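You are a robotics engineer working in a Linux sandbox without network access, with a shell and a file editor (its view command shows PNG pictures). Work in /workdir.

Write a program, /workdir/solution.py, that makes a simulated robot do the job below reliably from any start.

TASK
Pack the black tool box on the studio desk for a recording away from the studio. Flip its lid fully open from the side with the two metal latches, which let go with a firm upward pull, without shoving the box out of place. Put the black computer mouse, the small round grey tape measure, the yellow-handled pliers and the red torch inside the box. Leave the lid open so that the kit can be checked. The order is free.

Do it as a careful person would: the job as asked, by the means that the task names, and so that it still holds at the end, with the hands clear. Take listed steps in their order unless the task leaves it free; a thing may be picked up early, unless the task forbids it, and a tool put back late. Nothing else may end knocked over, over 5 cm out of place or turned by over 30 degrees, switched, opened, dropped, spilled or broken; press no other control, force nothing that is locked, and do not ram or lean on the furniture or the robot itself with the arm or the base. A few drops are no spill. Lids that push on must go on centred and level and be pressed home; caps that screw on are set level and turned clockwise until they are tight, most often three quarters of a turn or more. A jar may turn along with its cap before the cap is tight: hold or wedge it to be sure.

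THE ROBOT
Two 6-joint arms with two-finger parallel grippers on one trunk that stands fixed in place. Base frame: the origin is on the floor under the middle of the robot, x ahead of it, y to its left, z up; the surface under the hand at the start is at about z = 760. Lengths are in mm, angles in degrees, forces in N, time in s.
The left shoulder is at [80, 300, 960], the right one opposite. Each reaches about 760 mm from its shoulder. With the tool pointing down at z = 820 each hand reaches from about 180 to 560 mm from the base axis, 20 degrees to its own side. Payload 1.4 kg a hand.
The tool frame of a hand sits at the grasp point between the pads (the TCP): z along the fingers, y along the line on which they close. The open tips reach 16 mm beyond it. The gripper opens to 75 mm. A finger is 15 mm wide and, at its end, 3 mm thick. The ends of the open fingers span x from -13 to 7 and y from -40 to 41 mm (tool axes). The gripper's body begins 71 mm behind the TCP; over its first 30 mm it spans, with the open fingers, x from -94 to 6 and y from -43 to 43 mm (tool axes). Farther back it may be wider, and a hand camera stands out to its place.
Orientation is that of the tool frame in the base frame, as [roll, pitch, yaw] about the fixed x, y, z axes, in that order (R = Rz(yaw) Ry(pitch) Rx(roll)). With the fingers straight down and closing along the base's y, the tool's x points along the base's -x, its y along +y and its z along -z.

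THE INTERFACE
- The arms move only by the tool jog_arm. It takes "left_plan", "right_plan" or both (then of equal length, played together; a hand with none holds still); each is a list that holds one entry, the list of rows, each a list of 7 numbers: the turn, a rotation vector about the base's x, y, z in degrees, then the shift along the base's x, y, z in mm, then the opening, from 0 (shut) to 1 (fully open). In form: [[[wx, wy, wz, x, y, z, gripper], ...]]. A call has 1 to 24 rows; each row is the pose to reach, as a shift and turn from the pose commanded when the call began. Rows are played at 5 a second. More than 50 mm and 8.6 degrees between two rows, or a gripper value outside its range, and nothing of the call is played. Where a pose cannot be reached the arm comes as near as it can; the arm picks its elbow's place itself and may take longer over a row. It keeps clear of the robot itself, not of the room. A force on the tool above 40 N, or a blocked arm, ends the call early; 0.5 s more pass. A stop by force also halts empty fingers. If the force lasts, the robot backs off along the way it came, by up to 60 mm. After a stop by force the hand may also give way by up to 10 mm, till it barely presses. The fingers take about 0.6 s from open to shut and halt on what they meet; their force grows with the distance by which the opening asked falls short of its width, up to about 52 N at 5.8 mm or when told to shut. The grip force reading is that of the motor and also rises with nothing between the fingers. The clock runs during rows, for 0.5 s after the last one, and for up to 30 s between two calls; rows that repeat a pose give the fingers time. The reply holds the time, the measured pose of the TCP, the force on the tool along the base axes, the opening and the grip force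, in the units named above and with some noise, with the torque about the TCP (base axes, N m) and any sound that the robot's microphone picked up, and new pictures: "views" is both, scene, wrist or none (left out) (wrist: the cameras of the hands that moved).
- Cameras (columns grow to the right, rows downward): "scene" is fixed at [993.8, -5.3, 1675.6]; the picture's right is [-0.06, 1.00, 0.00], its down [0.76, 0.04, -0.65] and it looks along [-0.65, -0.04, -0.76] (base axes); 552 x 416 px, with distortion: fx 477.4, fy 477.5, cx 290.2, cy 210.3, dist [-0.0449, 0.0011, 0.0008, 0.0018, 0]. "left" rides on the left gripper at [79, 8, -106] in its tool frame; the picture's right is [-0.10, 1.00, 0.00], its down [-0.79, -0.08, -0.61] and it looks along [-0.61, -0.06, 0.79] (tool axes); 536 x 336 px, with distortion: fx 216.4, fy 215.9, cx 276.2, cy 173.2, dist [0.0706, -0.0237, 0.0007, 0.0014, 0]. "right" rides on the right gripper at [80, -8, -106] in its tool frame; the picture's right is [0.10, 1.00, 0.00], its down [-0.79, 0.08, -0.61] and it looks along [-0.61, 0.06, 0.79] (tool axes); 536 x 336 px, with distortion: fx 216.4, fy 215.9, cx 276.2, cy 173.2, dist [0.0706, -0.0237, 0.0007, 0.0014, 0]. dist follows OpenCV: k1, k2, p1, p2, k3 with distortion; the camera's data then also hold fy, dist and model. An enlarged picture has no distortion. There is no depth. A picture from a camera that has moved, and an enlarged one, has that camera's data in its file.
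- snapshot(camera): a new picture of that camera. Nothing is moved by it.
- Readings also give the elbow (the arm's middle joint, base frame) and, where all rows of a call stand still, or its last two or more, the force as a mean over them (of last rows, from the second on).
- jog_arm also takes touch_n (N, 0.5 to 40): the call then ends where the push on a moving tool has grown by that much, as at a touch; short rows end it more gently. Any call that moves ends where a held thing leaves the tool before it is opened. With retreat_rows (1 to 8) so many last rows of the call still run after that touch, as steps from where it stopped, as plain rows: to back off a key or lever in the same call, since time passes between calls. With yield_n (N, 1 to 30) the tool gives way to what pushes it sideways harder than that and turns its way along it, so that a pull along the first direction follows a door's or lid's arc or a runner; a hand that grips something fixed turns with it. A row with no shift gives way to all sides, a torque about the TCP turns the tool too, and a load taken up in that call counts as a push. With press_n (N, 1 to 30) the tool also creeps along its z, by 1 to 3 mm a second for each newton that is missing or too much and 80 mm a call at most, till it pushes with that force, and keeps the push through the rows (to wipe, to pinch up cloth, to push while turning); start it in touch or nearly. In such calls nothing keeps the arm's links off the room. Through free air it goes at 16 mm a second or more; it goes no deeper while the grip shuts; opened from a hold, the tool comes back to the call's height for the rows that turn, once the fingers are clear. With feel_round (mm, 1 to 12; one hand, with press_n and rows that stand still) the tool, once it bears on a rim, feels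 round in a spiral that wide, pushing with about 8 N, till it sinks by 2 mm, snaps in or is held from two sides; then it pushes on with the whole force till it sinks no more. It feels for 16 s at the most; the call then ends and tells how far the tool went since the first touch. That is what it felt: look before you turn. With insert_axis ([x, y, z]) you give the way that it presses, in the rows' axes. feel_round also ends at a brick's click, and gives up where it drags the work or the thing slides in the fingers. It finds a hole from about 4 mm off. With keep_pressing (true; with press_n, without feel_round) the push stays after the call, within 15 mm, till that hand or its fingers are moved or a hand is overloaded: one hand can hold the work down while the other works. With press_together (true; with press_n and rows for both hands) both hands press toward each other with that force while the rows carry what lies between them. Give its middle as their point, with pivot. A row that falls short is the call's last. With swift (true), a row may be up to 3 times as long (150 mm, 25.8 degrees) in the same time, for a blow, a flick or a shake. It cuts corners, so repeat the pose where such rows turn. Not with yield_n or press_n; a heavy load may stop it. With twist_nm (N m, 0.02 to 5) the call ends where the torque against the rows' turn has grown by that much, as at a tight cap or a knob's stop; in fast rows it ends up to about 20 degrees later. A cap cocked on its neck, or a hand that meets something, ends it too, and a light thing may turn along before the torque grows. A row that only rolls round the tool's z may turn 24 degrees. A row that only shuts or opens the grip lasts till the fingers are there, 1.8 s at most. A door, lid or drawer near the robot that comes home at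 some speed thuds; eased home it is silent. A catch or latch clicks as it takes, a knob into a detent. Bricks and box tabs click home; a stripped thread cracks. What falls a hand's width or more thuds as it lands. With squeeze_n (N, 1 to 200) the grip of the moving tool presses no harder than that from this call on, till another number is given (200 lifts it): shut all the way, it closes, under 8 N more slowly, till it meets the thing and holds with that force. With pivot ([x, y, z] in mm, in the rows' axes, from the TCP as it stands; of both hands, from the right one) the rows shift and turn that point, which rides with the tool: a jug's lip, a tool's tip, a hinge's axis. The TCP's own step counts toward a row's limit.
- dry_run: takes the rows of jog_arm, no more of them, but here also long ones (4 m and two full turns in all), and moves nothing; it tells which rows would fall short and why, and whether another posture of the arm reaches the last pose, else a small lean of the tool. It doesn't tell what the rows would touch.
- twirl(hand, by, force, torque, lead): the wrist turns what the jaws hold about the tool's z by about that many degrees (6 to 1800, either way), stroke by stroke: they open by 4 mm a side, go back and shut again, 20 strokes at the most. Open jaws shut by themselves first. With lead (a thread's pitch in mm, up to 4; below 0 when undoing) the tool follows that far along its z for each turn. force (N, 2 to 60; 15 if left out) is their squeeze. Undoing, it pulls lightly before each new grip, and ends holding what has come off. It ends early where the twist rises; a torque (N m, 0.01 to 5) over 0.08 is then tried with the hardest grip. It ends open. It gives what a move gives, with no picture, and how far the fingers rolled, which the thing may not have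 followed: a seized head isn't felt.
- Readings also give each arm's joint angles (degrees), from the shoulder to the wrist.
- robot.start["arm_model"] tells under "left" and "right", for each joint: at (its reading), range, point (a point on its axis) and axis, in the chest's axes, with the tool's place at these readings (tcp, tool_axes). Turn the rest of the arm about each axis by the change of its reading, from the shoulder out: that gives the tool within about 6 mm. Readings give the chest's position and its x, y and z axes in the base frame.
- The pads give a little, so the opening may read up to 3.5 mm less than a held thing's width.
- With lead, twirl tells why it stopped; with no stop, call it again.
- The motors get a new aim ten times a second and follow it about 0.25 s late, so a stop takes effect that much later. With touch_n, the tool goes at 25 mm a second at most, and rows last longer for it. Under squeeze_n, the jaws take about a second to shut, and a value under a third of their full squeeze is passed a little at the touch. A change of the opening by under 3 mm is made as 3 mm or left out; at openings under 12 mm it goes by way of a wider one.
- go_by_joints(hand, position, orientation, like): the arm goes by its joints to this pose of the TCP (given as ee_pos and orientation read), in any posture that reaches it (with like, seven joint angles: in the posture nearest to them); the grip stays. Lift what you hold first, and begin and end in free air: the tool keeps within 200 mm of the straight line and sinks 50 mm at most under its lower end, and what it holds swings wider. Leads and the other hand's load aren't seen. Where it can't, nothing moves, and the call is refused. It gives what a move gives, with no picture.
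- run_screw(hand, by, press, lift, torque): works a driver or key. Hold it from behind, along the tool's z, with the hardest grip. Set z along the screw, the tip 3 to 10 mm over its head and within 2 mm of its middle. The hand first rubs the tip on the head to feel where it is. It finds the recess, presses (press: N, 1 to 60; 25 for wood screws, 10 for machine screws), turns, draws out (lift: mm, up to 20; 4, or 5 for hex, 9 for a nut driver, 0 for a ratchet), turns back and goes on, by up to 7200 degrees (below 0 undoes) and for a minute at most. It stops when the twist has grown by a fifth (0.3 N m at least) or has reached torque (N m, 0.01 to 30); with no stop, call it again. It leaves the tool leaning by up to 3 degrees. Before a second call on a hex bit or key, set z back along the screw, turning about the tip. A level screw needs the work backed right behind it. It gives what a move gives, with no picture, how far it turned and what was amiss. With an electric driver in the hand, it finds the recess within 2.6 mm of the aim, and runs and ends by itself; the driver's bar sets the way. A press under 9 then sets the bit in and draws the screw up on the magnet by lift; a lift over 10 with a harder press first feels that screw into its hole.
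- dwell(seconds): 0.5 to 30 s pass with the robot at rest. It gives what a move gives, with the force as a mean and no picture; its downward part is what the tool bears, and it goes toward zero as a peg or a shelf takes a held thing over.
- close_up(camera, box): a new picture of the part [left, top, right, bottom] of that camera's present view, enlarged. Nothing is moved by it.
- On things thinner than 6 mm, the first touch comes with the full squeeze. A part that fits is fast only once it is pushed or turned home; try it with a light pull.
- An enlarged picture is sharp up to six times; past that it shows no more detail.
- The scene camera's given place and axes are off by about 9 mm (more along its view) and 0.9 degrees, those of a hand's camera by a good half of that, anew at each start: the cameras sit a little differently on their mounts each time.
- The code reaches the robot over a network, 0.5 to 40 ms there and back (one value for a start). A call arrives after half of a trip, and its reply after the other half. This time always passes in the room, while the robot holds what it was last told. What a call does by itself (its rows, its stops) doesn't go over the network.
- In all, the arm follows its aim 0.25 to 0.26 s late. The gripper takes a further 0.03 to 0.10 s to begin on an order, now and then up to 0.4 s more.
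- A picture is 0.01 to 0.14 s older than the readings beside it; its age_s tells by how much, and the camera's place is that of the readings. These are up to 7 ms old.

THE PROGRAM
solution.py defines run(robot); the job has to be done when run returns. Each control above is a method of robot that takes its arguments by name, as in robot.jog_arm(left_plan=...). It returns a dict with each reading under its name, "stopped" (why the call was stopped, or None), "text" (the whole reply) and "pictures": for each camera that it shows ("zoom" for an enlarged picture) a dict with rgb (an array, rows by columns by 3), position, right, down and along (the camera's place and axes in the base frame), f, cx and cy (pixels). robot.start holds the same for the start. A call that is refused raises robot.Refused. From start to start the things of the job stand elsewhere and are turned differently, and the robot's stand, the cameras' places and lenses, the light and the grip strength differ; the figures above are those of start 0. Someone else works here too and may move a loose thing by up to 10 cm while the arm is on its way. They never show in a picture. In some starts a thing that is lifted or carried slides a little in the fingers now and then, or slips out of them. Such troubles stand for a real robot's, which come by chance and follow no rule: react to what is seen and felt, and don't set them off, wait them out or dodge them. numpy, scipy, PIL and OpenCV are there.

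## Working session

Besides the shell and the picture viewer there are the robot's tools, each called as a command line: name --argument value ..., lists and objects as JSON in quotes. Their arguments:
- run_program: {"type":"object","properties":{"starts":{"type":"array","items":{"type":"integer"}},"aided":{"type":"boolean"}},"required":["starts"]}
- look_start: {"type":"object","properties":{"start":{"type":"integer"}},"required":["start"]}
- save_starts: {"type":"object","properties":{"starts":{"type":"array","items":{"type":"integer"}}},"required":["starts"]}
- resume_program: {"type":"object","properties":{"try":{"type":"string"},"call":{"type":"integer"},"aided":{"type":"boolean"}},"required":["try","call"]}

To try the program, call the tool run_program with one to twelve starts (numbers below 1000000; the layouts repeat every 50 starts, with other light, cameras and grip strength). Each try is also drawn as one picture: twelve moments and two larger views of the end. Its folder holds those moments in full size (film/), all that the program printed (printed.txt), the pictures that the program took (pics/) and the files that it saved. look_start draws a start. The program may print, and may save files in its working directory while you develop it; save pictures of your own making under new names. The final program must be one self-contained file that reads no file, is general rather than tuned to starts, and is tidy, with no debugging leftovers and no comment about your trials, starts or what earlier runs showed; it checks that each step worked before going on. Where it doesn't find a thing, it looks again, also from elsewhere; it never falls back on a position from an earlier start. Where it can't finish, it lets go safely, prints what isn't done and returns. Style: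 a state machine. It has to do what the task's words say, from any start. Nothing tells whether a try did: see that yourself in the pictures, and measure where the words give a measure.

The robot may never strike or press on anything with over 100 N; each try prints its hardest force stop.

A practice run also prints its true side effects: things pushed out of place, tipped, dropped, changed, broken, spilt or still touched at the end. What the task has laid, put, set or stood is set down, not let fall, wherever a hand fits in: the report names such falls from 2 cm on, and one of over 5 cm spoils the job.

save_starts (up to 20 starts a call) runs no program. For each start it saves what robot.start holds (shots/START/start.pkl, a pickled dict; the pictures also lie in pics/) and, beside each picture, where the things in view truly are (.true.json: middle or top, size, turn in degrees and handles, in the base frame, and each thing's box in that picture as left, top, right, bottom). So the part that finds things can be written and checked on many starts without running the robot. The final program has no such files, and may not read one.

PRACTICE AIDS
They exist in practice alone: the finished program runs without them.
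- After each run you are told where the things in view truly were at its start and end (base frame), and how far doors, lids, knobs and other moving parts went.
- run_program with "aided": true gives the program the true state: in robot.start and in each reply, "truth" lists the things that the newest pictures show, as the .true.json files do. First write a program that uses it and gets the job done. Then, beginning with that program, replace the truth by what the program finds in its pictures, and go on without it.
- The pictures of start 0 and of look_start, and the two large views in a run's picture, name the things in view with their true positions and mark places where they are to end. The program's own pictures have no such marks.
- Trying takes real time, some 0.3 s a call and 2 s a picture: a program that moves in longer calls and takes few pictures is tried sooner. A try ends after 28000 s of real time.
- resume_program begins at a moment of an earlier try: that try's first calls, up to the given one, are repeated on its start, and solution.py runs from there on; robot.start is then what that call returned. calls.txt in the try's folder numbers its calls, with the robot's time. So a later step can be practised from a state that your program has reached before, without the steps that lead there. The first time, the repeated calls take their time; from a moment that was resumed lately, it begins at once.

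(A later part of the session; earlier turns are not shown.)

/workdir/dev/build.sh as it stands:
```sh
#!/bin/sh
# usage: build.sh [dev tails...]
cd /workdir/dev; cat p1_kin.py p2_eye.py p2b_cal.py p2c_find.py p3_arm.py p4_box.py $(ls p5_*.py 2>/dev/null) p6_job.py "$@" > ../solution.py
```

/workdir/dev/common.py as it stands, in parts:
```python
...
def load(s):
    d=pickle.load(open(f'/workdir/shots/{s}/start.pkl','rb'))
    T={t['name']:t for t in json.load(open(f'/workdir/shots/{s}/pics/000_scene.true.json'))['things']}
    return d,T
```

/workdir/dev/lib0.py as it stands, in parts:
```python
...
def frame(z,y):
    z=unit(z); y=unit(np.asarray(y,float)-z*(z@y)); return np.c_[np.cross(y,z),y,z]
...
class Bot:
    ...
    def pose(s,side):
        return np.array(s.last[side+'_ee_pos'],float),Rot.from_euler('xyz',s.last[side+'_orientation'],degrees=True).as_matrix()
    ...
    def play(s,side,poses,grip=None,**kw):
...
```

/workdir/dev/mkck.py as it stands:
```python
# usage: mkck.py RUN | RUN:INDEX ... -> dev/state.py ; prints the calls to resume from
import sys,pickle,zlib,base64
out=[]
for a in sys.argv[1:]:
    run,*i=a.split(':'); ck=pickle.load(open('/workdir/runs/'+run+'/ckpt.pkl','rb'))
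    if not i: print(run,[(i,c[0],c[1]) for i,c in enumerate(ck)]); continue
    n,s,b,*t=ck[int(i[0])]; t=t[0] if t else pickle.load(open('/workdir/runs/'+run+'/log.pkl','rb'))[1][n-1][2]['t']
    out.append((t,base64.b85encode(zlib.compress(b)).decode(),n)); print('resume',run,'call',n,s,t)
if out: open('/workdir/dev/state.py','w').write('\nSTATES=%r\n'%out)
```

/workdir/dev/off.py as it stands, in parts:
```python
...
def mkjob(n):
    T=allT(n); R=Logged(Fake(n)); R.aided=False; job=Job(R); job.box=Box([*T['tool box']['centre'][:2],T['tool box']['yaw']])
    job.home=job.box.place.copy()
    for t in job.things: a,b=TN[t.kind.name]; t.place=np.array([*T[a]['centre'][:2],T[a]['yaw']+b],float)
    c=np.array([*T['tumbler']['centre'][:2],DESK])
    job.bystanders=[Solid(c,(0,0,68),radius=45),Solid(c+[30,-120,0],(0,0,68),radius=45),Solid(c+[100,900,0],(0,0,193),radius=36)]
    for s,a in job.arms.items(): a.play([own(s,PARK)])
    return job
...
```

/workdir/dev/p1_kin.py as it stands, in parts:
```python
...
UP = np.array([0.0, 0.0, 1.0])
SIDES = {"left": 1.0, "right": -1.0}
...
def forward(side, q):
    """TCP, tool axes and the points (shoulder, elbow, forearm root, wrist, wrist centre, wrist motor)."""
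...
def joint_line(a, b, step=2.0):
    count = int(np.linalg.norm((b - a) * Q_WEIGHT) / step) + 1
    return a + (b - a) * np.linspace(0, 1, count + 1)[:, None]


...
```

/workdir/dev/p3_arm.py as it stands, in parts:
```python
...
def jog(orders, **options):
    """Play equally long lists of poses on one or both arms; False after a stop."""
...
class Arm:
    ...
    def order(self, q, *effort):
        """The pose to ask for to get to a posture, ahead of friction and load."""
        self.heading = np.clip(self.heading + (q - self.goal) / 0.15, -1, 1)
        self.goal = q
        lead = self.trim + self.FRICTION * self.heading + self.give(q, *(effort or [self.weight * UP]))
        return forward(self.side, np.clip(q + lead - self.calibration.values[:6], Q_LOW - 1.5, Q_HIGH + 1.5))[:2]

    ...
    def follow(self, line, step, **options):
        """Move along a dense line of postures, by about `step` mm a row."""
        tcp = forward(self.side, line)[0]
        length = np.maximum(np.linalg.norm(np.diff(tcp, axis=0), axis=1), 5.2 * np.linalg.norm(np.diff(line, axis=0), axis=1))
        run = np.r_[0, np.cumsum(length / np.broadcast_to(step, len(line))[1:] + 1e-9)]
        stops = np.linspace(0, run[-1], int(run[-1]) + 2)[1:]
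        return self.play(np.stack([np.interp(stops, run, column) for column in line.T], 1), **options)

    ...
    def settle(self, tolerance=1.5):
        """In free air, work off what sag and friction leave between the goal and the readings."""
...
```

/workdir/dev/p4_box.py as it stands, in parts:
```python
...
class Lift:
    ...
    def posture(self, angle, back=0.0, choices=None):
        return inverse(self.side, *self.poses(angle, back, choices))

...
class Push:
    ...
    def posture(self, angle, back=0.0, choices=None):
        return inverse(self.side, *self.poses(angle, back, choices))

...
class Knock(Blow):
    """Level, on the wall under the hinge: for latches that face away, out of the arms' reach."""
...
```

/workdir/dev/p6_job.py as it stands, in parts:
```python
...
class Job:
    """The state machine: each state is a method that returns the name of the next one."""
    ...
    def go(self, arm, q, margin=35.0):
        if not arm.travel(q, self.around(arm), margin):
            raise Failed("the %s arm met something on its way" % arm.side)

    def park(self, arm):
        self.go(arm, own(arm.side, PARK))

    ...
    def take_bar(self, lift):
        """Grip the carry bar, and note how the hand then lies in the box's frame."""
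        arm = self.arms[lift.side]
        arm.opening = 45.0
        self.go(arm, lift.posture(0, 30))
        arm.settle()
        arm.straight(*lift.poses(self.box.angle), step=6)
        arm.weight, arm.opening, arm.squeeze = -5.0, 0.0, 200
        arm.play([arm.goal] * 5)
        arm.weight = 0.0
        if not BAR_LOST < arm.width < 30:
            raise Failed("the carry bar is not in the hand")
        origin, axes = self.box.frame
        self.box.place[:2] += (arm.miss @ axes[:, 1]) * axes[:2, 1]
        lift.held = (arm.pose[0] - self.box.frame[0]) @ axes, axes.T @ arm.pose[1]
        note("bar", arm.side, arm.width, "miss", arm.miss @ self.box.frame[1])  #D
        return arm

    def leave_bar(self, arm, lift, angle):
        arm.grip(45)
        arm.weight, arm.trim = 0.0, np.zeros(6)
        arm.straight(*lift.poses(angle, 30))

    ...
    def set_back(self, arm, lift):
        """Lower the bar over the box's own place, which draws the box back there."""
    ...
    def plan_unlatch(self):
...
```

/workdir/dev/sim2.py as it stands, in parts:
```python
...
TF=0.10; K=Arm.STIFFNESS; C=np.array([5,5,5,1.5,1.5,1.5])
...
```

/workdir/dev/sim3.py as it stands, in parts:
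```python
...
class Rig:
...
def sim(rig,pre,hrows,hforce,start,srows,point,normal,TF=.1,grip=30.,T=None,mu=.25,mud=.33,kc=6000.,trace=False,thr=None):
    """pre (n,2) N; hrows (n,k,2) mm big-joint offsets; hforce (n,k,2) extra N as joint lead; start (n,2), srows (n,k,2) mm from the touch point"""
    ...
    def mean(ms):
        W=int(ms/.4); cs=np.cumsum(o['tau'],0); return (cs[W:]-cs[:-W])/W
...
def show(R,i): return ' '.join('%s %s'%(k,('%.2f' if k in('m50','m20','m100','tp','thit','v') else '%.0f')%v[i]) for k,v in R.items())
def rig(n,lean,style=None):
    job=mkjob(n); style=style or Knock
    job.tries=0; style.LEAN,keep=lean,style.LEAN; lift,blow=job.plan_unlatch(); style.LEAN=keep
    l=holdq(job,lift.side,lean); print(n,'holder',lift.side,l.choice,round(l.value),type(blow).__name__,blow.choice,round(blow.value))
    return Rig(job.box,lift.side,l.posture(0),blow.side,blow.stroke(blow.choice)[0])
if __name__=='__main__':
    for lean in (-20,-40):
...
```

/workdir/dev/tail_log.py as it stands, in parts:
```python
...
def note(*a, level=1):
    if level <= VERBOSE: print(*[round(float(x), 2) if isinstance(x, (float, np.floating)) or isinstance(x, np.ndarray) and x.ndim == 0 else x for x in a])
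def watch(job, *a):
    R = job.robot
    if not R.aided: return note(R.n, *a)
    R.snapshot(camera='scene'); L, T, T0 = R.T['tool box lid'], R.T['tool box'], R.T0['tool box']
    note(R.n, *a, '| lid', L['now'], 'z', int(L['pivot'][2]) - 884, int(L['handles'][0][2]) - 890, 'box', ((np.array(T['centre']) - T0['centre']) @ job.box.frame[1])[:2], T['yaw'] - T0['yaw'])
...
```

```bash
cd /workdir/dev; cat > t50.py <<'E'
from sim3 import *
s,log=pickle.load(open('../runs/039_start7/log.pkl','rb'))
job=mkjob(7); B=job.box.frame[1]
for i,(n,k,r) in enumerate(log):
    if k.get('swift'):
        p=[x[2] for x in log[:i] if x[0]=='jog_arm'][-1]
        print('call',i+88,'t',r['t']-p['t'],r['stopped'])
        for side in SIDES:
            rows=np.array(k[side+'_plan'][0]); print(' ',side,[(np.round(x[:3]@B),np.round(x[3:6]@B)) for x in rows],'moved',(np.array(r[side+'_ee_pos'])-p[side+'_ee_pos'])@B,'F0',np.array(p[side+'_force'])@B,'F',np.array(r[side+'_force'])@B, r[side+'_grasp_force'])
print(log[21][2]['text'][:1500])
E
python3 t50.py | sed 's/array//g' | cut -c1-330
```

```text
call 108 t 0.9000000000000057 None
  left [(([ 3.,  1., -4.]), ([-15.,  28.,   9.])), (([-1., -6.,  1.]), ([  8.,  45., -31.]))] moved [ 2.8 27.2 -0.9] F0 [  3.9   8.7 -13.9] F [ -6.  -13.3  -5.5] 52.8
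  right [(([ -7., -11., -15.]), ([   1., -141.,   -5.])), (([-0., -0.,  0.]), ([-2.,  1.,  2.]))] moved [-2.  -0.2 -5.7] F0 [-0.6  0.3  1.4] F [ 2.8 -1.3 -5.6] 37.2
call 144 t 0.9000000000000341 None
  left [(([ 5.,  1., -5.]), ([-15.,  37.,   2.])), (([-0., -6.,  1.]), ([  9.,  44., -33.]))] moved [ 4.5 24.6 -1.1] F0 [  2.2   4.5 -11.8] F [ -2.6 -10.1  -2.1] 52.4
  right [(([ -7., -11., -15.]), ([  -1., -142.,   -5.])), (([-0., -0.,  0.]), ([-2.,  1.,  2.]))] moved [-1.4  0.8 -4.7] F0 [-2.1  0.5  2.2] F [ 1.8  0.2 -4.7] 38.5
call 209 t 1.0 stopped in row 2 (right hand): the force on the tool passed its limit at 40 N (the readings are from after the stop); the commanded pose is now the measured one
  left [(([ 4.,  1., -6.]), ([-16.,  37.,   9.])), (([ 1., -6.,  0.]), ([ 10.,  44., -31.]))] moved [ 4.7  0.7 -2.4] F0 [  4.4   8.7 -12.4] F [ 1.4  1.9 -1.7] 53.4
  right [(([ -6., -10., -15.]), ([  -5., -142.,   -6.])), (([-2., -3., -5.]), ([  6., -46.,  -2.]))] moved [  8.5 -63.1   1.2] F0 [ 1.5 -0.4 -4.5] F [ 3.3 -1.1 -4.1] 40.7
call 240 t 1.1000000000000227 stopped in row 2 (left hand): the force on the tool passed its limit at 40 N (the readings are from after the stop); the commanded pose is now the measured one
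  left [(([ 6., -0., -5.]), ([-15.,  37.,  -7.])), (([-0., -5.,  1.]), ([  9.,  46., -32.]))] moved [ 17.7 -17.1  -3.7] F0 [  1.2   2.6 -12.2] F [-2.2 -6.7 -4.3] 53.1
  right [(([ -7., -11., -15.]), ([  -1., -142.,   -5.])), (([-2., -4., -5.]), ([  9., -47.,  -0.]))] moved [ 17.  -88.    6.6] F0 [ 2.3 -2.2 -3.8] F [0.9 4.  0.1] 38.7
call 309 t 1.1000000000000227 stopped in row 2 (left hand): the force on the tool passed its limit at 40 N (the readings are from after the stop); the commanded pose is now the measured one
  left [(([ 7., -1., -5.]), ([-14.,  40., -13.])), (([-1., -6.,  1.]), ([  9.,  44., -31.]))] moved [18.2 -9.5 -4.6] F0 [-2.  -4.7 -8.9] F [-0.5 -2.5 -6.3] 53.0
  right [(([ -6., -11., -16.]), ([  -0., -142.,   -4.])), (([-2., -4., -5.]), ([  9., -47.,   0.]))] moved [  1.4 -65.7  -1.2] F0 [ 0.8 -0.8 -2.1] F [-2.6  2.3 -2.7] 40.6
call 373 t 1.0 stopped in row 2 (left hand): the force on the tool passed its limit at 40 N (the readings are from after the stop); the commanded pose is now the measured one
  left [(([ 7., -1., -5.]), ([-15.,  39., -11.])), (([-3., -6.,  1.]), ([  8.,  44., -30.]))] moved [ 14.8 -14.6  -2.9] F0 [ -0.8  -2.  -10.3] F [-13.  -33.9   4.2] 53.4
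  right [(([ -7., -11., -15.]), ([  -1., -141.,   -3.])), (([-2., -4., -5.]), ([  8., -46.,   2.]))] moved [  6.2 -70.4  -2.3] F0 [-1.8 -0.1  0.7] F [ 0.6 -0.2 -4.9] 41.3
call 413 t 1.0 None
  left [(([10., -3., -3.]), ([ -5.,  36., -37.])), (([-4., -8.,  2.]), ([  9.,  42., -38.]))] moved [ 1.4 26.1 -1.4] F0 [  2.8   1.9 -11.9] F [ -5.6 -14.3  -3.8] 52.8
  right [(([ -6., -11., -15.]), ([   5., -142.,   -5.])), (([-2., -4., -5.]), ([ 11., -47.,  -0.]))] moved [ 10.3 -43.2  -0.7] F0 [ 2.4 -1.1 -2.9] F [ 1.2  0.4 -3.4] 40.4
call 457 t 1.1000000000000227 None
  left [(([11., -4., -3.]), ([ -2.,  34., -44.])), (([-6., -9.,  2.]), ([ 11.,  41., -43.]))] moved [ 2.7 26.3 -1.3] F0 [  4.7   8.1 -16. ] F [ -3.5 -12.4  -4.7] 53.4
  right [(([ -6., -10., -16.]), ([   6., -142.,   -5.])), (([-2., -4., -6.]), ([ 11., -46.,   0.]))] moved [ 12.7 -42.1  -3.7] F0 [ 1.6 -1.6 -3.2] F [ 3.7  0.8 -5.8] 35.6
taken
```

```bash
cd /workdir/dev; cat > t51.py <<'E'
from sim3 import *
def cma(f,x0,sig,gens=40,n=160,seed=0):
    rng=np.random.default_rng(seed); m=np.zeros(len(x0)); Cv=np.eye(len(x0)); w=np.log(n/4+.5)-np.log(np.arange(1,n//4+1)); w/=w.sum()
    for g in range(gens):
        z=rng.multivariate_normal(0*m,Cv,n); v=f(x0+sig*(m+z)); e=z[np.argsort(-v)[:n//4]]; m=m+w@e; Cv=.6*Cv+.4*(e.T*w)@e+1e-6*np.eye(len(m))
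    return x0+sig*m
def chain(start,rows,lim=147):
    out=[]; last=start
    for j in range(rows.shape[1]):
        d=rows[:,j]-last; last=last+d*np.minimum(1,lim/np.maximum(np.linalg.norm(d,axis=1,keepdims=True),1e-6)); out.append(last)
    return np.stack(out,1)
def evaluate(g,X,RUN,pert=((0,0,30,.1),(6,-5,32,.115),(-6,3,27,.085))):
    P=np.repeat(np.array(pert,float),len(X),0); X=np.tile(X,(len(pert),1)); n=len(X)
    pre=np.c_[np.clip(X[:,0],-4,4),np.clip(X[:,1],-10,16.5)]; start=np.c_[np.clip(X[:,2],0,RUN),np.clip(X[:,3],-10,40)]
    h=chain(np.zeros((n,2)),np.concatenate([X[:,4:10].reshape(n,3,2),np.zeros((n,1,2))],1)); s=chain(start,np.concatenate([X[:,10:16].reshape(n,3,2),start[:,None]*0+[30,0]],1))
    hf=np.zeros((n,4,2)); hf[:,3]=[0,4]-pre; d=np.c_[P[:,0],P[:,1]]
    R=sim(g,pre,h,hf,start+d,s+d[:,None],(104,118),(-1,0),TF=P[:,3],grip=P[:,2],T=1.15)
    return R,np.c_[pre,start,h[:,:3].reshape(n,6),s[:,:3].reshape(n,6)]
if __name__=='__main__':
    lean,RUN,TILT=map(float,sys.argv[1:4]); g=rig(7,lean); ex=lambda v,l:np.maximum(v-l,0)
    def f(X):
        R,Y=evaluate(g,X,RUN); v=R['m50']-.03*ex(R['tilt'],TILT)-.015*ex(R['z'],1.5*TILT)-.015*ex(-R['ymin'],20+2*TILT)-.015*ex(R['ymax'],35)-.015*ex(abs(R['yend']),15)-.05*ex(R['slip'],6)-.02*ex(R['N'],75)
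        return np.nan_to_num(v,nan=-9).reshape(3,-1).mean(0)-2e-3*abs(X-Y[:len(X)]).sum(1)
    for x0 in ([0,16,RUN,0, 60,60,0,-30,0,-20, RUN-145,0,RUN,0,RUN,0],[0,12,RUN,0, -20,-40,70,70,0,-30, RUN+0,0,RUN-145,0,RUN,0]):
        x=cma(f,np.array(x0,float),np.array([2,4,15,8]+[35]*6+[35,12]*3),gens=32,n=100); R,Y=evaluate(g,x[None],RUN)
        print('lean',lean,'run',RUN,'tilt',TILT,'f %.2f'%f(x[None])[0],'pre',Y[0,:2],'start',Y[0,2:4].round(),'H',Y[0,4:10].round(),'S',Y[0,10:].round()); print('   ',show(R,0),'|',R['m50'].round(2).tolist(),flush=True)
E
export OMP_NUM_THREADS=1 OPENBLAS_NUM_THREADS=1; (python3 t51.py -20 75 12 > /tmp/a1.txt; python3 t51.py -20 75 25 >> /tmp/a1.txt) & (python3 t51.py -38 75 12 > /tmp/a2.txt;  python3 t51.py 0 75 12 >> /tmp/a2.txt); wait; cat /tmp/a1.txt /tmp/a2.txt
```

```text
7 holder left [ -0.9 -17.1 -19.  -19.4   0.9] 16 Knock [   1.2    9.2    9.4 -101.1] 9
lean -20.0 run 75.0 tilt 12.0 f 2.78 pre [ 4.  -1.6] start [75.  5.] H [ 90.  80. -24. -11.  34. -98.] S [-71.  20.  65. -12.  70.  29.]
    m50 2.81 m20 3.38 m100 2.17 tp 0.27 thit 0.22 v 0.58 N 67 slipp 0 slip 0 Fh 38 readh 23 reads 30 tilt 10 tiltp 2 ymin -14 ymax 22 yend -0 z 16 off -11 err 10 | [2.81, 2.76, 2.83]
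lean -20.0 run 75.0 tilt 12.0 f 2.95 pre [-3.9 11.1] start [74. 12.] H [  85. -119.  140.   13.   28.  -81.] S [ 94.   6. -53.  13.  45. -22.]
    m50 3.03 m20 3.54 m100 2.29 tp 0.47 thit 0.42 v 0.58 N 72 slipp 1 slip 1 Fh 37 readh 22 reads 31 tilt 9 tiltp 1 ymin -9 ymax 36 yend -4 z 15 off -10 err 9 | [3.03, 2.89, 2.99]
7 holder left [ -0.9 -17.1 -19.  -19.4   0.9] 16 Knock [   1.2    9.2    9.4 -101.1] 9
lean -20.0 run 75.0 tilt 25.0 f 2.96 pre [ 4.  -1.9] start [75.  3.] H [ 77. 119. -33.  22. -20.   6.] S [-72.  13.  67. -26.  71.  31.]
    m50 3.05 m20 3.58 m100 2.34 tp 0.26 thit 0.21 v 0.58 N 67 slipp 0 slip 0 Fh 37 readh 24 reads 30 tilt 20 tiltp 3 ymin -39 ymax 21 yend -14 z 32 off -7 err 9 | [3.05, 2.83, 3.04]
lean -20.0 run 75.0 tilt 25.0 f 3.05 pre [1.8 7.1] start [75. 31.] H [ 39. -67. 105.  62. -29.   3.] S [ 98.   1. -48.  16.   9. -11.]
    m50 3.15 m20 3.69 m100 2.37 tp 0.48 thit 0.43 v 0.58 N 71 slipp 1 slip 1 Fh 36 readh 20 reads 31 tilt 19 tiltp 4 ymin -47 ymax 34 yend -15 z 32 off -6 err 10 | [3.15, 2.9, 3.15]
7 holder left [  0.7   3.6 -37.  -37.   -0.2] 11 Knock [   1.5    9.    10.3 -106.1] 9
lean -38.0 run 75.0 tilt 12.0 f 2.72 pre [4.  7.7] start [75. -0.] H [ 68.  29. -49. -58.  10.   3.] S [-71.  13.  19. -50.  82.   0.]
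    m50 2.90 m20 3.21 m100 2.19 tp 0.27 thit 0.21 v 0.58 N 61 slipp 4 slip 4 Fh 33 readh 22 reads 30 tilt 11 tiltp 2 ymin -33 ymax 22 yend -2 z 17 off -4 err 8 | [2.9, 2.74, 2.7]
lean -38.0 run 75.0 tilt 12.0 f 2.81 pre [-3.8 -2. ] start [74. 23.] H [ 31. 100.  30.  99. -30. -31.] S [ 77.   5. -69.   1.  69. -12.]
    m50 2.95 m20 3.27 m100 2.22 tp 0.44 thit 0.39 v 0.53 N 53 slipp 2 slip 2 Fh 35 readh 22 reads 31 tilt 9 tiltp 2 ymin -29 ymax 34 yend -13 z 15 off -6 err 7 | [2.95, 2.76, 2.73]
7 holder right [  0.3 -45.   -1.    0.1  -1. ] -61 Knock [  0.4  -8.3  10.4 107.2] 9
lean 0.0 run 75.0 tilt 12.0 f 2.64 pre [4.  0.8] start [75.  6.] H [ 74.  93. -36.  -4. -26. -82.] S [-72.  14.  57. -15.   5.  13.]
    m50 2.67 m20 2.92 m100 2.23 tp 0.27 thit 0.22 v 0.58 N 64 slipp -0 slip -0 Fh 35 readh 26 reads 30 tilt 9 tiltp 1 ymin -22 ymax 21 yend -14 z 15 off -9 err 10 | [2.67, 2.58, 2.71]
lean 0.0 run 75.0 tilt 12.0 f 2.76 pre [2.3 4.1] start [71.  8.] H [ 23. -51.  86.  80. -31.  -7.] S [102.   3. -45.   9.  -9.  -5.]
    m50 2.84 m20 3.19 m100 2.28 tp 0.49 thit 0.44 v 0.58 N 68 slipp -0 slip -0 Fh 34 readh 21 reads 31 tilt 8 tiltp 1 ymin -24 ymax 35 yend -14 z 13 off -6 err 11 | [2.84, 2.58, 2.92]
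```

```bash
cd /workdir/dev; cat > t52.py <<'E'
from t51 import *
A=np.array
for lean in (-20,-30):
    g=rig(7,lean)
    cases=[(0,(40,50),(-20,0),-70,70),(0,(55,70),(-25,0),-70,70),(0,(70,90),(-25,0),-72,70),(0,(80,120),(-30,0),-72,70),(0,(80,120),(0,15),-72,70),(0,(80,120),(-30,-25),-72,70),(8,(80,120),(-10,-25),-72,70),(14,(80,120),(-10,-25),-72,70),(14,(100,105),(-10,-25),-72,70),(14,(100,105),(-10,-25),-72,0),(14,(60,60),(-10,-25),-72,70)]
    n=len(cases); pre=A([[0,c[0]] for c in cases],float); hf=np.zeros((n,3,2)); hf[:,1:]=([0,3]-pre)[:,None]
    R=sim(g,pre,A([[c[1],c[2],(0,0)] for c in cases],float),hf,A([[75.,0]]*n),A([[(c[3],8),(c[4],0),(75,0)] for c in cases],float),(104,118),(-1,0),T=1.2)
    for i,c in enumerate(cases): print(c,show({k:R[k] for k in 'm50 m20 N slip Fh tilt ymin ymax yend z off err'.split()},i))
E
export OMP_NUM_THREADS=1 OPENBLAS_NUM_THREADS=1; python3 t52.py; cat tail_res.py | head -30; python3 mkck.py 038_start7 038_start34 035_start19 032_start19
```

```text
7 holder left [ -0.9 -17.1 -19.  -19.4   0.9] 16 Knock [   1.2    9.2    9.4 -101.1] 9
(0, (40, 50), (-20, 0), -70, 70) m50 1.87 m20 2.24 N 51 slip -0 Fh 25 tilt 2 ymin -12 ymax 6 yend -8 z 2 off -4 err 5
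(0, (55, 70), (-25, 0), -70, 70) m50 2.45 m20 3.02 N 57 slip -0 Fh 31 tilt 4 ymin -13 ymax 11 yend -7 z 6 off -4 err 6
(0, (70, 90), (-25, 0), -72, 70) m50 2.73 m20 3.33 N 61 slip -0 Fh 34 tilt 11 ymin -28 ymax 13 yend -15 z 19 off -4 err 8
(0, (80, 120), (-30, 0), -72, 70) m50 2.99 m20 3.54 N 64 slip 0 Fh 35 tilt 23 ymin -56 ymax 15 yend -14 z 36 off -4 err 10
(0, (80, 120), (0, 15), -72, 70) m50 2.99 m20 3.54 N 64 slip 0 Fh 35 tilt 26 ymin -56 ymax 15 yend -16 z 41 off -4 err 10
(0, (80, 120), (-30, -25), -72, 70) m50 2.98 m20 3.53 N 64 slip 0 Fh 35 tilt 21 ymin -51 ymax 15 yend -14 z 34 off -4 err 10
(8, (80, 120), (-10, -25), -72, 70) m50 3.20 m20 3.63 N 64 slip 1 Fh 33 tilt 32 ymin -91 ymax 11 yend -62 z 65 off -4 err 12
(14, (80, 120), (-10, -25), -72, 70) m50 3.20 m20 3.61 N 61 slip 3 Fh 54 tilt 32 ymin -88 ymax 7 yend -15 z 91 off -4 err 14
(14, (100, 105), (-10, -25), -72, 70) m50 3.29 m20 3.70 N 64 slip 3 Fh 51 tilt 35 ymin -85 ymax 8 yend -14 z 91 off -5 err 14
(14, (100, 105), (-10, -25), -72, 0) m50 3.31 m20 3.71 N 64 slip 3 Fh 54 tilt 37 ymin -102 ymax 8 yend -100 z 96 off -5 err 14
(14, (60, 60), (-10, -25), -72, 70) m50 2.92 m20 3.41 N 57 slip 0 Fh 32 tilt 26 ymin -81 ymax 7 yend -13 z 44 off -5 err 11
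7 holder left [ -1.  -13.8 -29.  -29.    0.6] 13 Knock [  -0.7    8.6    9.7 -103.2] 9
(0, (40, 50), (-20, 0), -70, 70) m50 2.03 m20 2.54 N 53 slip -0 Fh 28 tilt 2 ymin -12 ymax 8 yend -6 z 4 off -4 err 5
(0, (55, 70), (-25, 0), -70, 70) m50 2.59 m20 3.17 N 58 slip 0 Fh 33 tilt 5 ymin -14 ymax 13 yend -6 z 8 off -4 err 6
(0, (70, 90), (-25, 0), -72, 70) m50 2.85 m20 3.32 N 63 slip 1 Fh 33 tilt 13 ymin -28 ymax 15 yend -14 z 21 off -4 err 8
(0, (80, 120), (-30, 0), -72, 70) m50 3.06 m20 3.44 N 66 slip 2 Fh 34 tilt 24 ymin -54 ymax 16 yend -13 z 38 off -4 err 9
(0, (80, 120), (0, 15), -72, 70) m50 3.07 m20 3.44 N 66 slip 2 Fh 34 tilt 28 ymin -56 ymax 16 yend -14 z 44 off -4 err 9
(0, (80, 120), (-30, -25), -72, 70) m50 3.06 m20 3.44 N 66 slip 2 Fh 34 tilt 22 ymin -50 ymax 16 yend -13 z 36 off -4 err 9
(8, (80, 120), (-10, -25), -72, 70) m50 3.19 m20 3.55 N 64 slip 4 Fh 32 tilt 33 ymin -92 ymax 12 yend -62 z 66 off -4 err 12
(14, (80, 120), (-10, -25), -72, 70) m50 3.17 m20 3.56 N 62 slip 5 Fh 50 tilt 32 ymin -87 ymax 7 yend -15 z 89 off -4 err 14
(14, (100, 105), (-10, -25), -72, 70) m50 3.23 m20 3.62 N 64 slip 6 Fh 48 tilt 35 ymin -85 ymax 8 yend -15 z 90 off -5 err 14
(14, (100, 105), (-10, -25), -72, 0) m50 3.25 m20 3.63 N 64 slip 6 Fh 51 tilt 37 ymin -103 ymax 8 yend -101 z 95 off -5 err 14
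(14, (60, 60), (-10, -25), -72, 70) m50 2.97 m20 3.39 N 58 slip 2 Fh 31 tilt 27 ymin -82 ymax 7 yend -13 z 45 off -4 err 10

def restore(robot):
    job = Job(robot); job.box = Box(STATE['place']); robot.T = {**STATE['T'], **robot.T}
    for a in job.arms:
        a.calibration.values, a.calibration.shift = map(np.array, STATE['cal'][a.side])
        a.aim = tuple(map(np.array, STATE['aim'][a.side])); a.opening = STATE['op'][a.side]; a.goal = a.q
    return job
def tell(job, *arms, tag=''):
    R = job.robot; B = job.box.frame[1]; L, T = R.T['tool box lid'], R.T['tool box']
    if not hasattr(job, 'T0'): job.T0 = T
    print(R.n, tag, *[f"{a.side[0]} {(a.pose[0] - job.box.frame[0]) @ B} F{np.array(a.reply[a.side + '_force']) @ B} w{a.width}" for a in arms], 'lid', L['now'], 'z', int(L['pivot'][2]) - 885, int(L['handles'][0][2]) - 891, 'box', ((np.array(T['centre']) - job.T0['centre']) @ B)[:2], T['yaw'] - job.T0['yaw'])
def _run(robot):
    experiment(restore(robot))
038_start7 [(0, 0, 'survey'), (1, 48, 'choose'), (2, 48, 'choose'), (3, 48, 'choose'), (4, 48, 'choose'), (5, 48, 'choose'), (6, 48, 'unlatch'), (7, 86, 'choose'), (8, 87, 'unlatch')]
038_start34 [(0, 0, 'survey'), (1, 48, 'choose'), (2, 48, 'choose'), (3, 48, 'choose'), (4, 48, 'choose'), (5, 48, 'pick'), (6, 61, 'put'), (7, 72, 'check'), (8, 78, 'choose'), (9, 79, 'unlatch'), (10, 118, 'choose'), (11, 119, 'unlatch')]
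035_start19 [(0, 48, 'unlatch'), (1, 104, 'open_lid')]
032_start19 [(0, 0, 'survey'), (1, 48, 'unlatch')]
```

```bash
cd /workdir/dev; cat > x10.py <<'E'

def swung(side, q, shift):
    tcp = forward(side, q + 0.01 * np.eye(4, 6, -1))[0]
    return q + np.append(np.linalg.solve((tcp[1:] - tcp[0]).T / 0.01, shift), np.zeros(3))
def experiment(self):
    Knock.LEAN = -15
    lift, blow = self.plan_unlatch(); R = self.robot
    note("lift", lift.side, lift.angle, lift.choice, round(lift.value), type(blow).__name__, blow.choice, round(blow.value))
    helper = self.arms[blow.side]
    self.park(helper.other); helper.opening = 0.0
    self.go(helper, blow.posture(10 - blow.RUN_UP, -15), 25)
    arm = self.take_bar(lift); B = self.box.frame[1]
    for pre, h1, h2 in ((0, (45, 58), (-20, 0)), (0, (55, 70), (-25, 0)), (0, (70, 90), (-25, 0)), (0, (80, 118), (-30, 0)), (8, (85, 110), (-10, -20)), (14, (100, 100), (-10, -25))):
        helper.follow(joint_line(helper.goal, blow.posture(-75)), 12); helper.settle()
        arm.weight = pre; q = arm.goal = arm.q; arm.play([q] * 2); arm.weight = 0
        rows = [arm.order(swung(arm.side, q, B @ (0, *h)), p * UP) for h, p in ((h1, pre), (h2, 3), ((0, 0), 3))]
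        jog({arm: rows, helper: [helper.order(blow.posture(run)) for run in (72, -70, -75)]}, swift=True)
        watch(self, "blow", pre, h1, "width", arm.width, arm.miss @ B)
        helper.follow(joint_line(helper.goal, blow.posture(-75)), 25)
        if R.T['tool box lid']['now'] > 1 or not self.set_back(arm, lift): break
        watch(self, "  back", self.box.place - self.home)
    self.leave_bar(arm, lift, 0); watch(self, 'left')
    return "done"
Job.experiment = experiment; BEGIN = 'experiment'
E
python3 mkck.py 038_start7:6 038_start34:9; ./build.sh state.py tail_log.py x10.py
```

```text
resume 038_start7 call 48 unlatch 85.2
resume 038_start34 call 79 unlatch 156.4
```

resume_program --try "038_start7" --call 48 --aided true

```text
start 7: the program ran to its end; ended at 119 s after 20 calls; force stops 1, the hardest at 40 N; side effects: none; picture: runs/040_start7/film.png
truly, at the start (base frame, mm): tool box lid middle [575.0, -3.0, 927.0], turned to -0.0 degrees (shut 0.0, open 105.0); computer mouse middle [576.0, -388.0, 779.0], turned -54.0 degrees; tool box middle [574.0, -3.0, 821.0], turned 89.0 degrees; tape measure middle [341.0, 234.0, 793.0], turned -109.0 degrees; pliers middle [399.0, -444.0, 768.0], turned -61.0 degrees; torch middle [325.0, 7.0, 782.0], turned -124.0 degrees; notepad middle [430.0, 430.0, 764.0], turned -90.0 degrees; water bottle middle [640.0, 390.0, 866.0], turned -90.0 degrees; tumbler middle [540.0, -510.0, 806.0], turned -90.0 degrees; lid middle [640.0, 390.0, 970.0], turned -90.0 degrees; controller record key middle [720.0, -284.0, 794.0], slid to -0.0 (shut 0.0, open 3.0); controller play key middle [720.0, -318.0, 794.0], slid to -0.0 (shut 0.0, open 3.0); controller arm key middle [720.0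, -250.0, 794.0], slid to -0.0 (shut 0.0, open 3.0); controller stop key middle [720.0, -352.0, 794.0], slid to -0.0 (shut 0.0, open 3.0); controller undo key middle [720.0, -386.0, 794.0], slid to -0.0 (shut 0.0, open 3.0); controller bounce key middle [720.0, -420.0, 794.0], slid to -0.0 (shut 0.0, open 3.0)
truly, at the end (base frame, mm): tool box lid middle [581.0, -9.0, 927.0], turned to -0.0 degrees (shut 0.0, open 105.0); computer mouse middle [576.0, -388.0, 779.0], turned -54.0 degrees; tool box middle [580.0, -9.0, 822.0], turned 89.0 degrees; tape measure middle [341.0, 234.0, 793.0], turned -109.0 degrees; pliers middle [399.0, -444.0, 768.0], turned -61.0 degrees; torch middle [325.0, 7.0, 782.0], turned -124.0 degrees; interface speaker pair key middle [802.0, 37.0, 814.0], slid to -0.0 (shut 0.0, open 3.0); interface mute key middle [799.0, 72.0, 814.0], slid to -0.0 (shut 0.0, open 3.0); interface monitor knob middle [844.0, -45.0, 821.0], turned to 67.5 degrees (shut 0.0, open 270.0); controller arm key middle [720.0, -250.0, 794.0], slid to -0.0 (shut 0.0, open 3.0); audio interface middle [840.0, 0.0, 785.0], turned -85.0 degrees; controller record key middle [720.0, -284.0, 794.0], slid to -0.0 (shut 0.0, open 3.0); controller play key middle [720.0, -318.0, 794.0], slid to -0.0 (shut 0.0, open 3.0); controller stop key middle [720.0, -352.0, 794.0], slid to -0.0 (shut 0.0, open 3.0); lid middle [640.0, 390.0, 970.0], turned -90.0 degrees; water bottle middle [640.0, 390.0, 866.0], turned -90.0 degrees
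truly, parts that move: tool box lid turns from 0 (shut) to 105 (open) degrees: -0 at the start, -0 to -0 on the way, -0 at the end; controller record key slides from 0 (shut) to 3 (open) mm: -0 at the start, -0 to -0 on the way, -0 at the end; controller play key slides from 0 (shut) to 3 (open) mm: -0 at the start, -0 to -0 on the way, -0 at the end; controller arm key slides from 0 (shut) to 3 (open) mm: -0 at the start, -0 to -0 on the way, -0 at the end; controller stop key slides from 0 (shut) to 3 (open) mm: -0 at the start, -0 to -0 on the way, -0 at the end; controller undo key slides from 0 (shut) to 3 (open) mm: -0 at the start, -0 to -0 on the way, -0 at the end; controller bounce key slides from 0 (shut) to 3 (open) mm: -0 at the start, -0 to -0 on the way, -0 at the end; interface mute key slides from 0 (shut) to 3 (open) mm: -0 at the start, -0 to -0 on the way, -0 at the end
== 48 experiment t 85
lift right 18 [ -0.5  17.  -26.1 -18.6  -2.2] 17 Knock [-0.1 -8.8  9.3 99.5] 9
bar right 20.9 miss [0.2 0.6 4.9]
  call 62 STOP stopped in row 2 (left hand): the force on the tool passed its limit at 40 N (the readings are from after the stop); the commanded pose is now the measured one
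63 blow 0 (45, 58) width 0.0 [0. 0. 0.] | lid -0.0 z 1 1 box [-5.8 -6.2] 0.0
67 left | lid -0.0 z 1 1 box [-5.8 -6.2] 0.0
== 68 done t 118
Not done: the pliers is not in the box; the torch is not in the box; the mouse is not in the box; the tape measure is not in the box; the lid is not open.
```

```bash
cd /workdir/dev; cat > t50.py <<'E'
from sim3 import *
s,log=pickle.load(open('../runs/%s/log.pkl'%sys.argv[1],'rb'))
job=mkjob(int(sys.argv[1].split('start')[1])); B=job.box.frame[1]; O=job.box.frame[0]
for i,(n,k,r) in enumerate(log):
    if k.get('swift'):
        p=[x[2] for x in log[:i] if x[0]=='jog_arm'][-1]
        print('call',i,'t %.1f'%(r['t']-p['t']),(r['stopped'] or '')[:40])
        for side in SIDES:
            if side+'_plan' not in k: continue
            rows=np.array(k[side+'_plan'][0]); print(' ',side,*[np.round(x[3:6]@B).astype(int) for x in rows],'turn %.0f'%np.linalg.norm(rows[0,:3]),'at',(np.array(p[side+'_ee_pos'])-O)@B,'moved',(np.array(r[side+'_ee_pos'])-p[side+'_ee_pos'])@B,'F',np.array(r[side+'_force'])@B, p[side+'_grasp_force'])
        if len(sys.argv)>2: print(r['text'][:900])
E
python3 t50.py 040_start7 1; ls ../runs/040_start7 ../runs/040_start7/film
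```

```text
call 13 t 1.0 stopped in row 2 (left hand): the force 
  left [  -3 -147   -3] [-1 -5  0] [0 0 0] turn 19 at [ 11.1 189.9 119.8] moved [ -7.8 -64.6  -6. ] F [-0.4 -0.8 -2. ] 40.8
  right [-8 51 54] [  0 -27  20] [ 2 -5 22] turn 3 at [  5.3   8.3 217.8] moved [ 0.9  6.6 20.6] F [-0.6  0.9  1.9] 53.1
t: 113.8
left_ee_pos: [448.8, 2.5, 873.8]
left_orientation: [100.1, -8.5, 78.0]
left_force: [0.8, -0.4, -2.0]
left_torque: [0.01, -0.03, 0.0]
left_gripper_width: 0.0
left_grasp_force: 0.0
left_joint angles: [54.8, 45.4, 0.0, 125.0, -66.5, 133.5, -89.0]
left_elbow: [179.9, 130.1, 1145.0]
right_ee_pos: [559.2, 3.4, 998.4]
right_orientation: [-144.6, 12.7, -76.7]
right_force: [-0.9, -0.6, 1.9]
right_torque: [0.0, -0.09, 0.04]
right_gripper_width: 0.0
right_grasp_force: 36.9
right_joint angles: [36.1, 45.0, 0.0, 46.7, 51.0, 93.4, -64.3]
right_elbow: [227.0, -177.8, 1147.1]
left joints allow a turn about the tool's z of: [20.0, -210.0]
right joints allow a turn about the tool's z of: [40.0, -50.0]
chest position: [-0.0, -0.2, 960.0]
chest axes: [[1.0, 0.0, 0.0], [0.0, 1.0, 0.0], [0.0, 0.0, 1.0]]
stops so far: 1, the hardest at 40 N
stopped in row 2 (left hand): the force on the tool passed it
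../runs/040_start7:
calls.txt
ckpt.pkl
film
film.png
log.pkl
pics
printed.txt
solution.py

../runs/040_start7/film:
00_0s.png
01_13s.png
02_22s.png
03_36s.png
04_53s.png
05_60s.png
06_75s.png
07_85s.png
08_97s.png
09_110s.png
10_114s.png
11_119s.png
```

```bash
cd /workdir; python3 - <<'E'
import cv2,numpy as np
a=[cv2.imread('runs/040_start7/film/'+f) for f in ('09_110s.png','10_114s.png')]
print(a[0].shape)
cv2.imwrite('view/v.png',np.hstack(a))
E
cat runs/040_start7/calls.txt | tail -22 | cut -c1-200
```

```text
(400, 640, 3)
47 84.5 s jog_arm
48 85.2 s jog_arm
49 91.6 s jog_arm
50 97.3 s jog_arm
51 99.6 s jog_arm
52 103.8 s jog_arm
53 104.6 s jog_arm
54 105.3 s jog_arm
55 106.1 s jog_arm
56 106.8 s jog_arm
57 108.5 s jog_arm
58 110.0 s jog_arm
59 111.1 s jog_arm
60 111.8 s jog_arm
61 112.8 s jog_arm
62 113.8 s jog_arm
63 113.8 s snapshot
64 115.1 s jog_arm
65 116.7 s jog_arm
66 118.4 s jog_arm
67 118.4 s snapshot
68 119.5 s dwell
```

View /workdir/view/v.png

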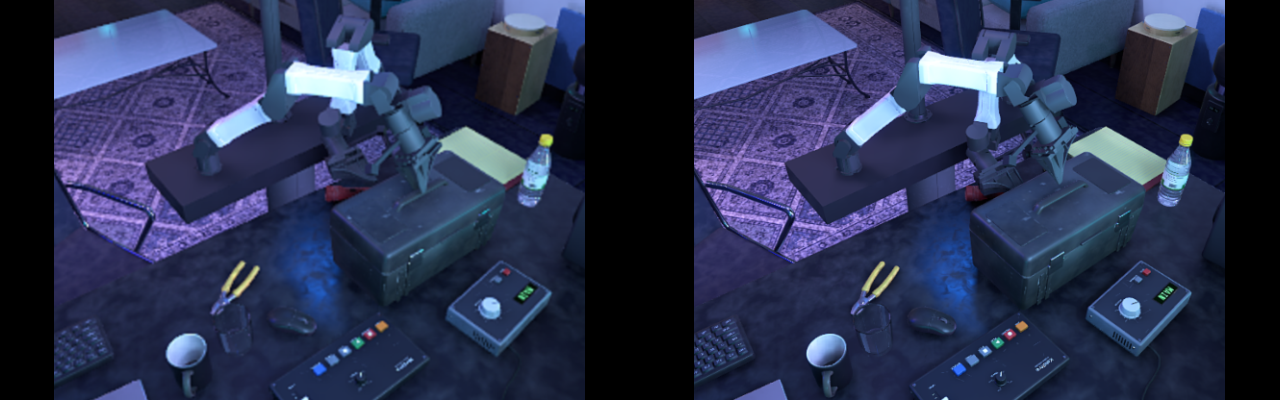

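```bash
cd /workdir/dev; python3 - <<'E'
s=open('p6_job.py').read()
s=s.replace('''        arm.weight, arm.opening, arm.squeeze = -5.0, 0.0, 200
        arm.play([arm.goal] * 5)
        arm.weight = 0.0
''','''        for arm.weight, arm.opening, arm.squeeze, rows in ((-3, 28.0, 200, 3), (-7, 0.0, 2, 5), (-7, 0.0, 200, 3)):
            arm.play([arm.goal] * rows)
            note("  seat", arm.width, arm.miss @ self.box.frame[1], arm.miss @ arm.pose[1][:, 2], level=1)  #D
        arm.weight = 0.0
''')
open('p6_job.py','w').write(s)
s=open('x10.py').read()
s=s.replace("Knock.LEAN = -15","Knock.LEAN = -8")
s=s.replace("""        if R.T['tool box lid']['now'] > 1 or not self.set_back(arm, lift): break
""","""        if R.T['tool box lid']['now'] > 1: break
        if not self.set_back(arm, lift):
            self.leave_bar(arm, lift, 0); T = R.T['tool box']; T0 = R.T0['tool box']
            self.box.place = self.home + [*(np.array(T['centre']) - T0['centre'])[:2], T['yaw'] - T0['yaw']]; self.take_bar(lift)
""")
open('x10.py','w').write(s)
E
./build.sh state.py tail_log.py x10.py
```

```text
(no output)
```

resume_program --try "038_start7" --call 48 --aided true

```text
start 7: the program ran to its end; ended at 157 s after 63 calls; force stops 2, the hardest at 40 N; side effects: none; picture: runs/041_start7/film.png
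truly, at the start (base frame, mm): tool box lid middle [575.0, -3.0, 927.0], turned to -0.0 degrees (shut 0.0, open 105.0); computer mouse middle [576.0, -388.0, 779.0], turned -54.0 degrees; tool box middle [574.0, -3.0, 821.0], turned 89.0 degrees; tape measure middle [341.0, 234.0, 793.0], turned -109.0 degrees; pliers middle [399.0, -444.0, 768.0], turned -61.0 degrees; torch middle [325.0, 7.0, 782.0], turned -124.0 degrees; notepad middle [430.0, 430.0, 764.0], turned -90.0 degrees; water bottle middle [640.0, 390.0, 866.0], turned -90.0 degrees; tumbler middle [540.0, -510.0, 806.0], turned -90.0 degrees; lid middle [640.0, 390.0, 970.0], turned -90.0 degrees; controller record key middle [720.0, -284.0, 794.0], slid to -0.0 (shut 0.0, open 3.0); controller play key middle [720.0, -318.0, 794.0], slid to -0.0 (shut 0.0, open 3.0); controller arm key middle [720.0, -250.0, 794.0], slid to -0.0 (shut 0.0, open 3.0); controller stop key middle [720.0, -352.0, 794.0], slid to -0.0 (shut 0.0, open 3.0); controller undo key middle [720.0, -386.0, 794.0], slid to -0.0 (shut 0.0, open 3.0); controller bounce key middle [720.0, -420.0, 794.0], slid to -0.0 (shut 0.0, open 3.0)
truly, at the end (base frame, mm): tool box lid middle [570.0, -7.0, 931.0], turned to 2.4 degrees (shut 0.0, open 105.0); computer mouse middle [576.0, -388.0, 779.0], turned -54.0 degrees; tool box middle [571.0, -7.0, 822.0], turned 89.0 degrees; tape measure middle [341.0, 234.0, 793.0], turned -109.0 degrees; pliers middle [399.0, -444.0, 768.0], turned -61.0 degrees; torch middle [325.0, 7.0, 782.0], turned -124.0 degrees; interface speaker pair key middle [802.0, 37.0, 814.0], slid to -0.0 (shut 0.0, open 3.0); interface mute key middle [799.0, 72.0, 814.0], slid to -0.0 (shut 0.0, open 3.0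); interface monitor knob middle [844.0, -45.0, 821.0], turned to 67.5 degrees (shut 0.0, open 270.0); controller arm key middle [720.0, -250.0, 794.0], slid to -0.0 (shut 0.0, open 3.0); audio interface middle [840.0, 0.0, 785.0], turned -85.0 degrees; controller record key middle [720.0, -284.0, 794.0], slid to -0.0 (shut 0.0, open 3.0); controller play key middle [720.0, -318.0, 794.0], slid to -0.0 (shut 0.0, open 3.0); controller stop key middle [720.0, -352.0, 794.0], slid to -0.0 (shut 0.0, open 3.0); lid middle [640.0, 390.0, 970.0], turned -90.0 degrees; water bottle middle [640.0, 390.0, 866.0], turned -90.0 degrees
truly, parts that move: tool box lid turns from 0 (shut) to 105 (open) degrees: -0 at the start, -0 to 2.5 on the way, 2.4 at the end; controller record key slides from 0 (shut) to 3 (open) mm: -0 at the start, -0 to -0 on the way, -0 at the end; controller play key slides from 0 (shut) to 3 (open) mm: -0 at the start, -0 to -0 on the way, -0 at the end; controller arm key slides from 0 (shut) to 3 (open) mm: -0 at the start, -0 to -0 on the way, -0 at the end; controller stop key slides from 0 (shut) to 3 (open) mm: -0 at the start, -0 to -0 on the way, -0 at the end; controller undo key slides from 0 (shut) to 3 (open) mm: -0 at the start, -0 to -0 on the way, -0 at the end; controller bounce key slides from 0 (shut) to 3 (open) mm: -0 at the start, -0 to -0 on the way, -0 at the end; interface mute key slides from 0 (shut) to 3 (open) mm: -0 at the start, -0 to -0 on the way, -0 at the end
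== 48 experiment t 85
lift right 18 [ -0.4  22.1 -22.9 -15.   -0.3] 16 Knock [-0.1 -8.8  9.3 99.5] 9
  seat 27.8 [-0.9  0.2  2.1] -2.19
  seat 22.3 [-0.5 -1.3  0.1] 0.24
  seat 21.6 [-0.5 -1.3  0.1] 0.18
bar right 21.6 miss [-0.5 -1.3  0.1]
63 blow 0 (45, 58) width 21.6 [-12.3 -18.6   4.2] | lid -0.0 z 1 1 box [-14.3 -19.5] -3.0
71   back [ 2.4 -5.3 -1. ] | lid -0.0 z 1 1 box [-4.9 -1.3] -1.0
  call 76 STOP stopped in row 2 (left hand): the force on the tool passed its limit at 40 N (the readings are from after the stop); the commanded pose is now the measured one
77 blow 0 (55, 70) width 21.6 [0. 0. 0.] | lid -0.0 z 1 1 box [-16.    0.2] -2.0
84   back [ 0.  -5.5 -0.5] | lid -0.0 z 1 1 box [-6.   0.7] -1.0
91 blow 0 (70, 90) width 21.6 [ -6.7 -11.7   2.9] | lid -0.0 z 1 1 box [-12.4 -13.5] -2.0
99   back [ 2.5 -1.3 -0.5] | lid -0.0 z 1 1 box [-1.9 -2.1] -2.0
  call 105 STOP stopped in row 2 (left hand): the force on the tool passed its limit at 40 N (the readings are from after the stop); the commanded pose is now the measured one
106 blow 0 (80, 118) width 0.0 [0. 0. 0.] | lid 2.4 z 1 9 box [-4.1  2.8] 0.0
110 left | lid 2.4 z 1 10 box [-4.1  2.8] 0.0
== 111 done t 156
Not done: the pliers is not in the box; the torch is not in the box; the mouse is not in the box; the tape measure is not in the box; the lid is not open.
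```

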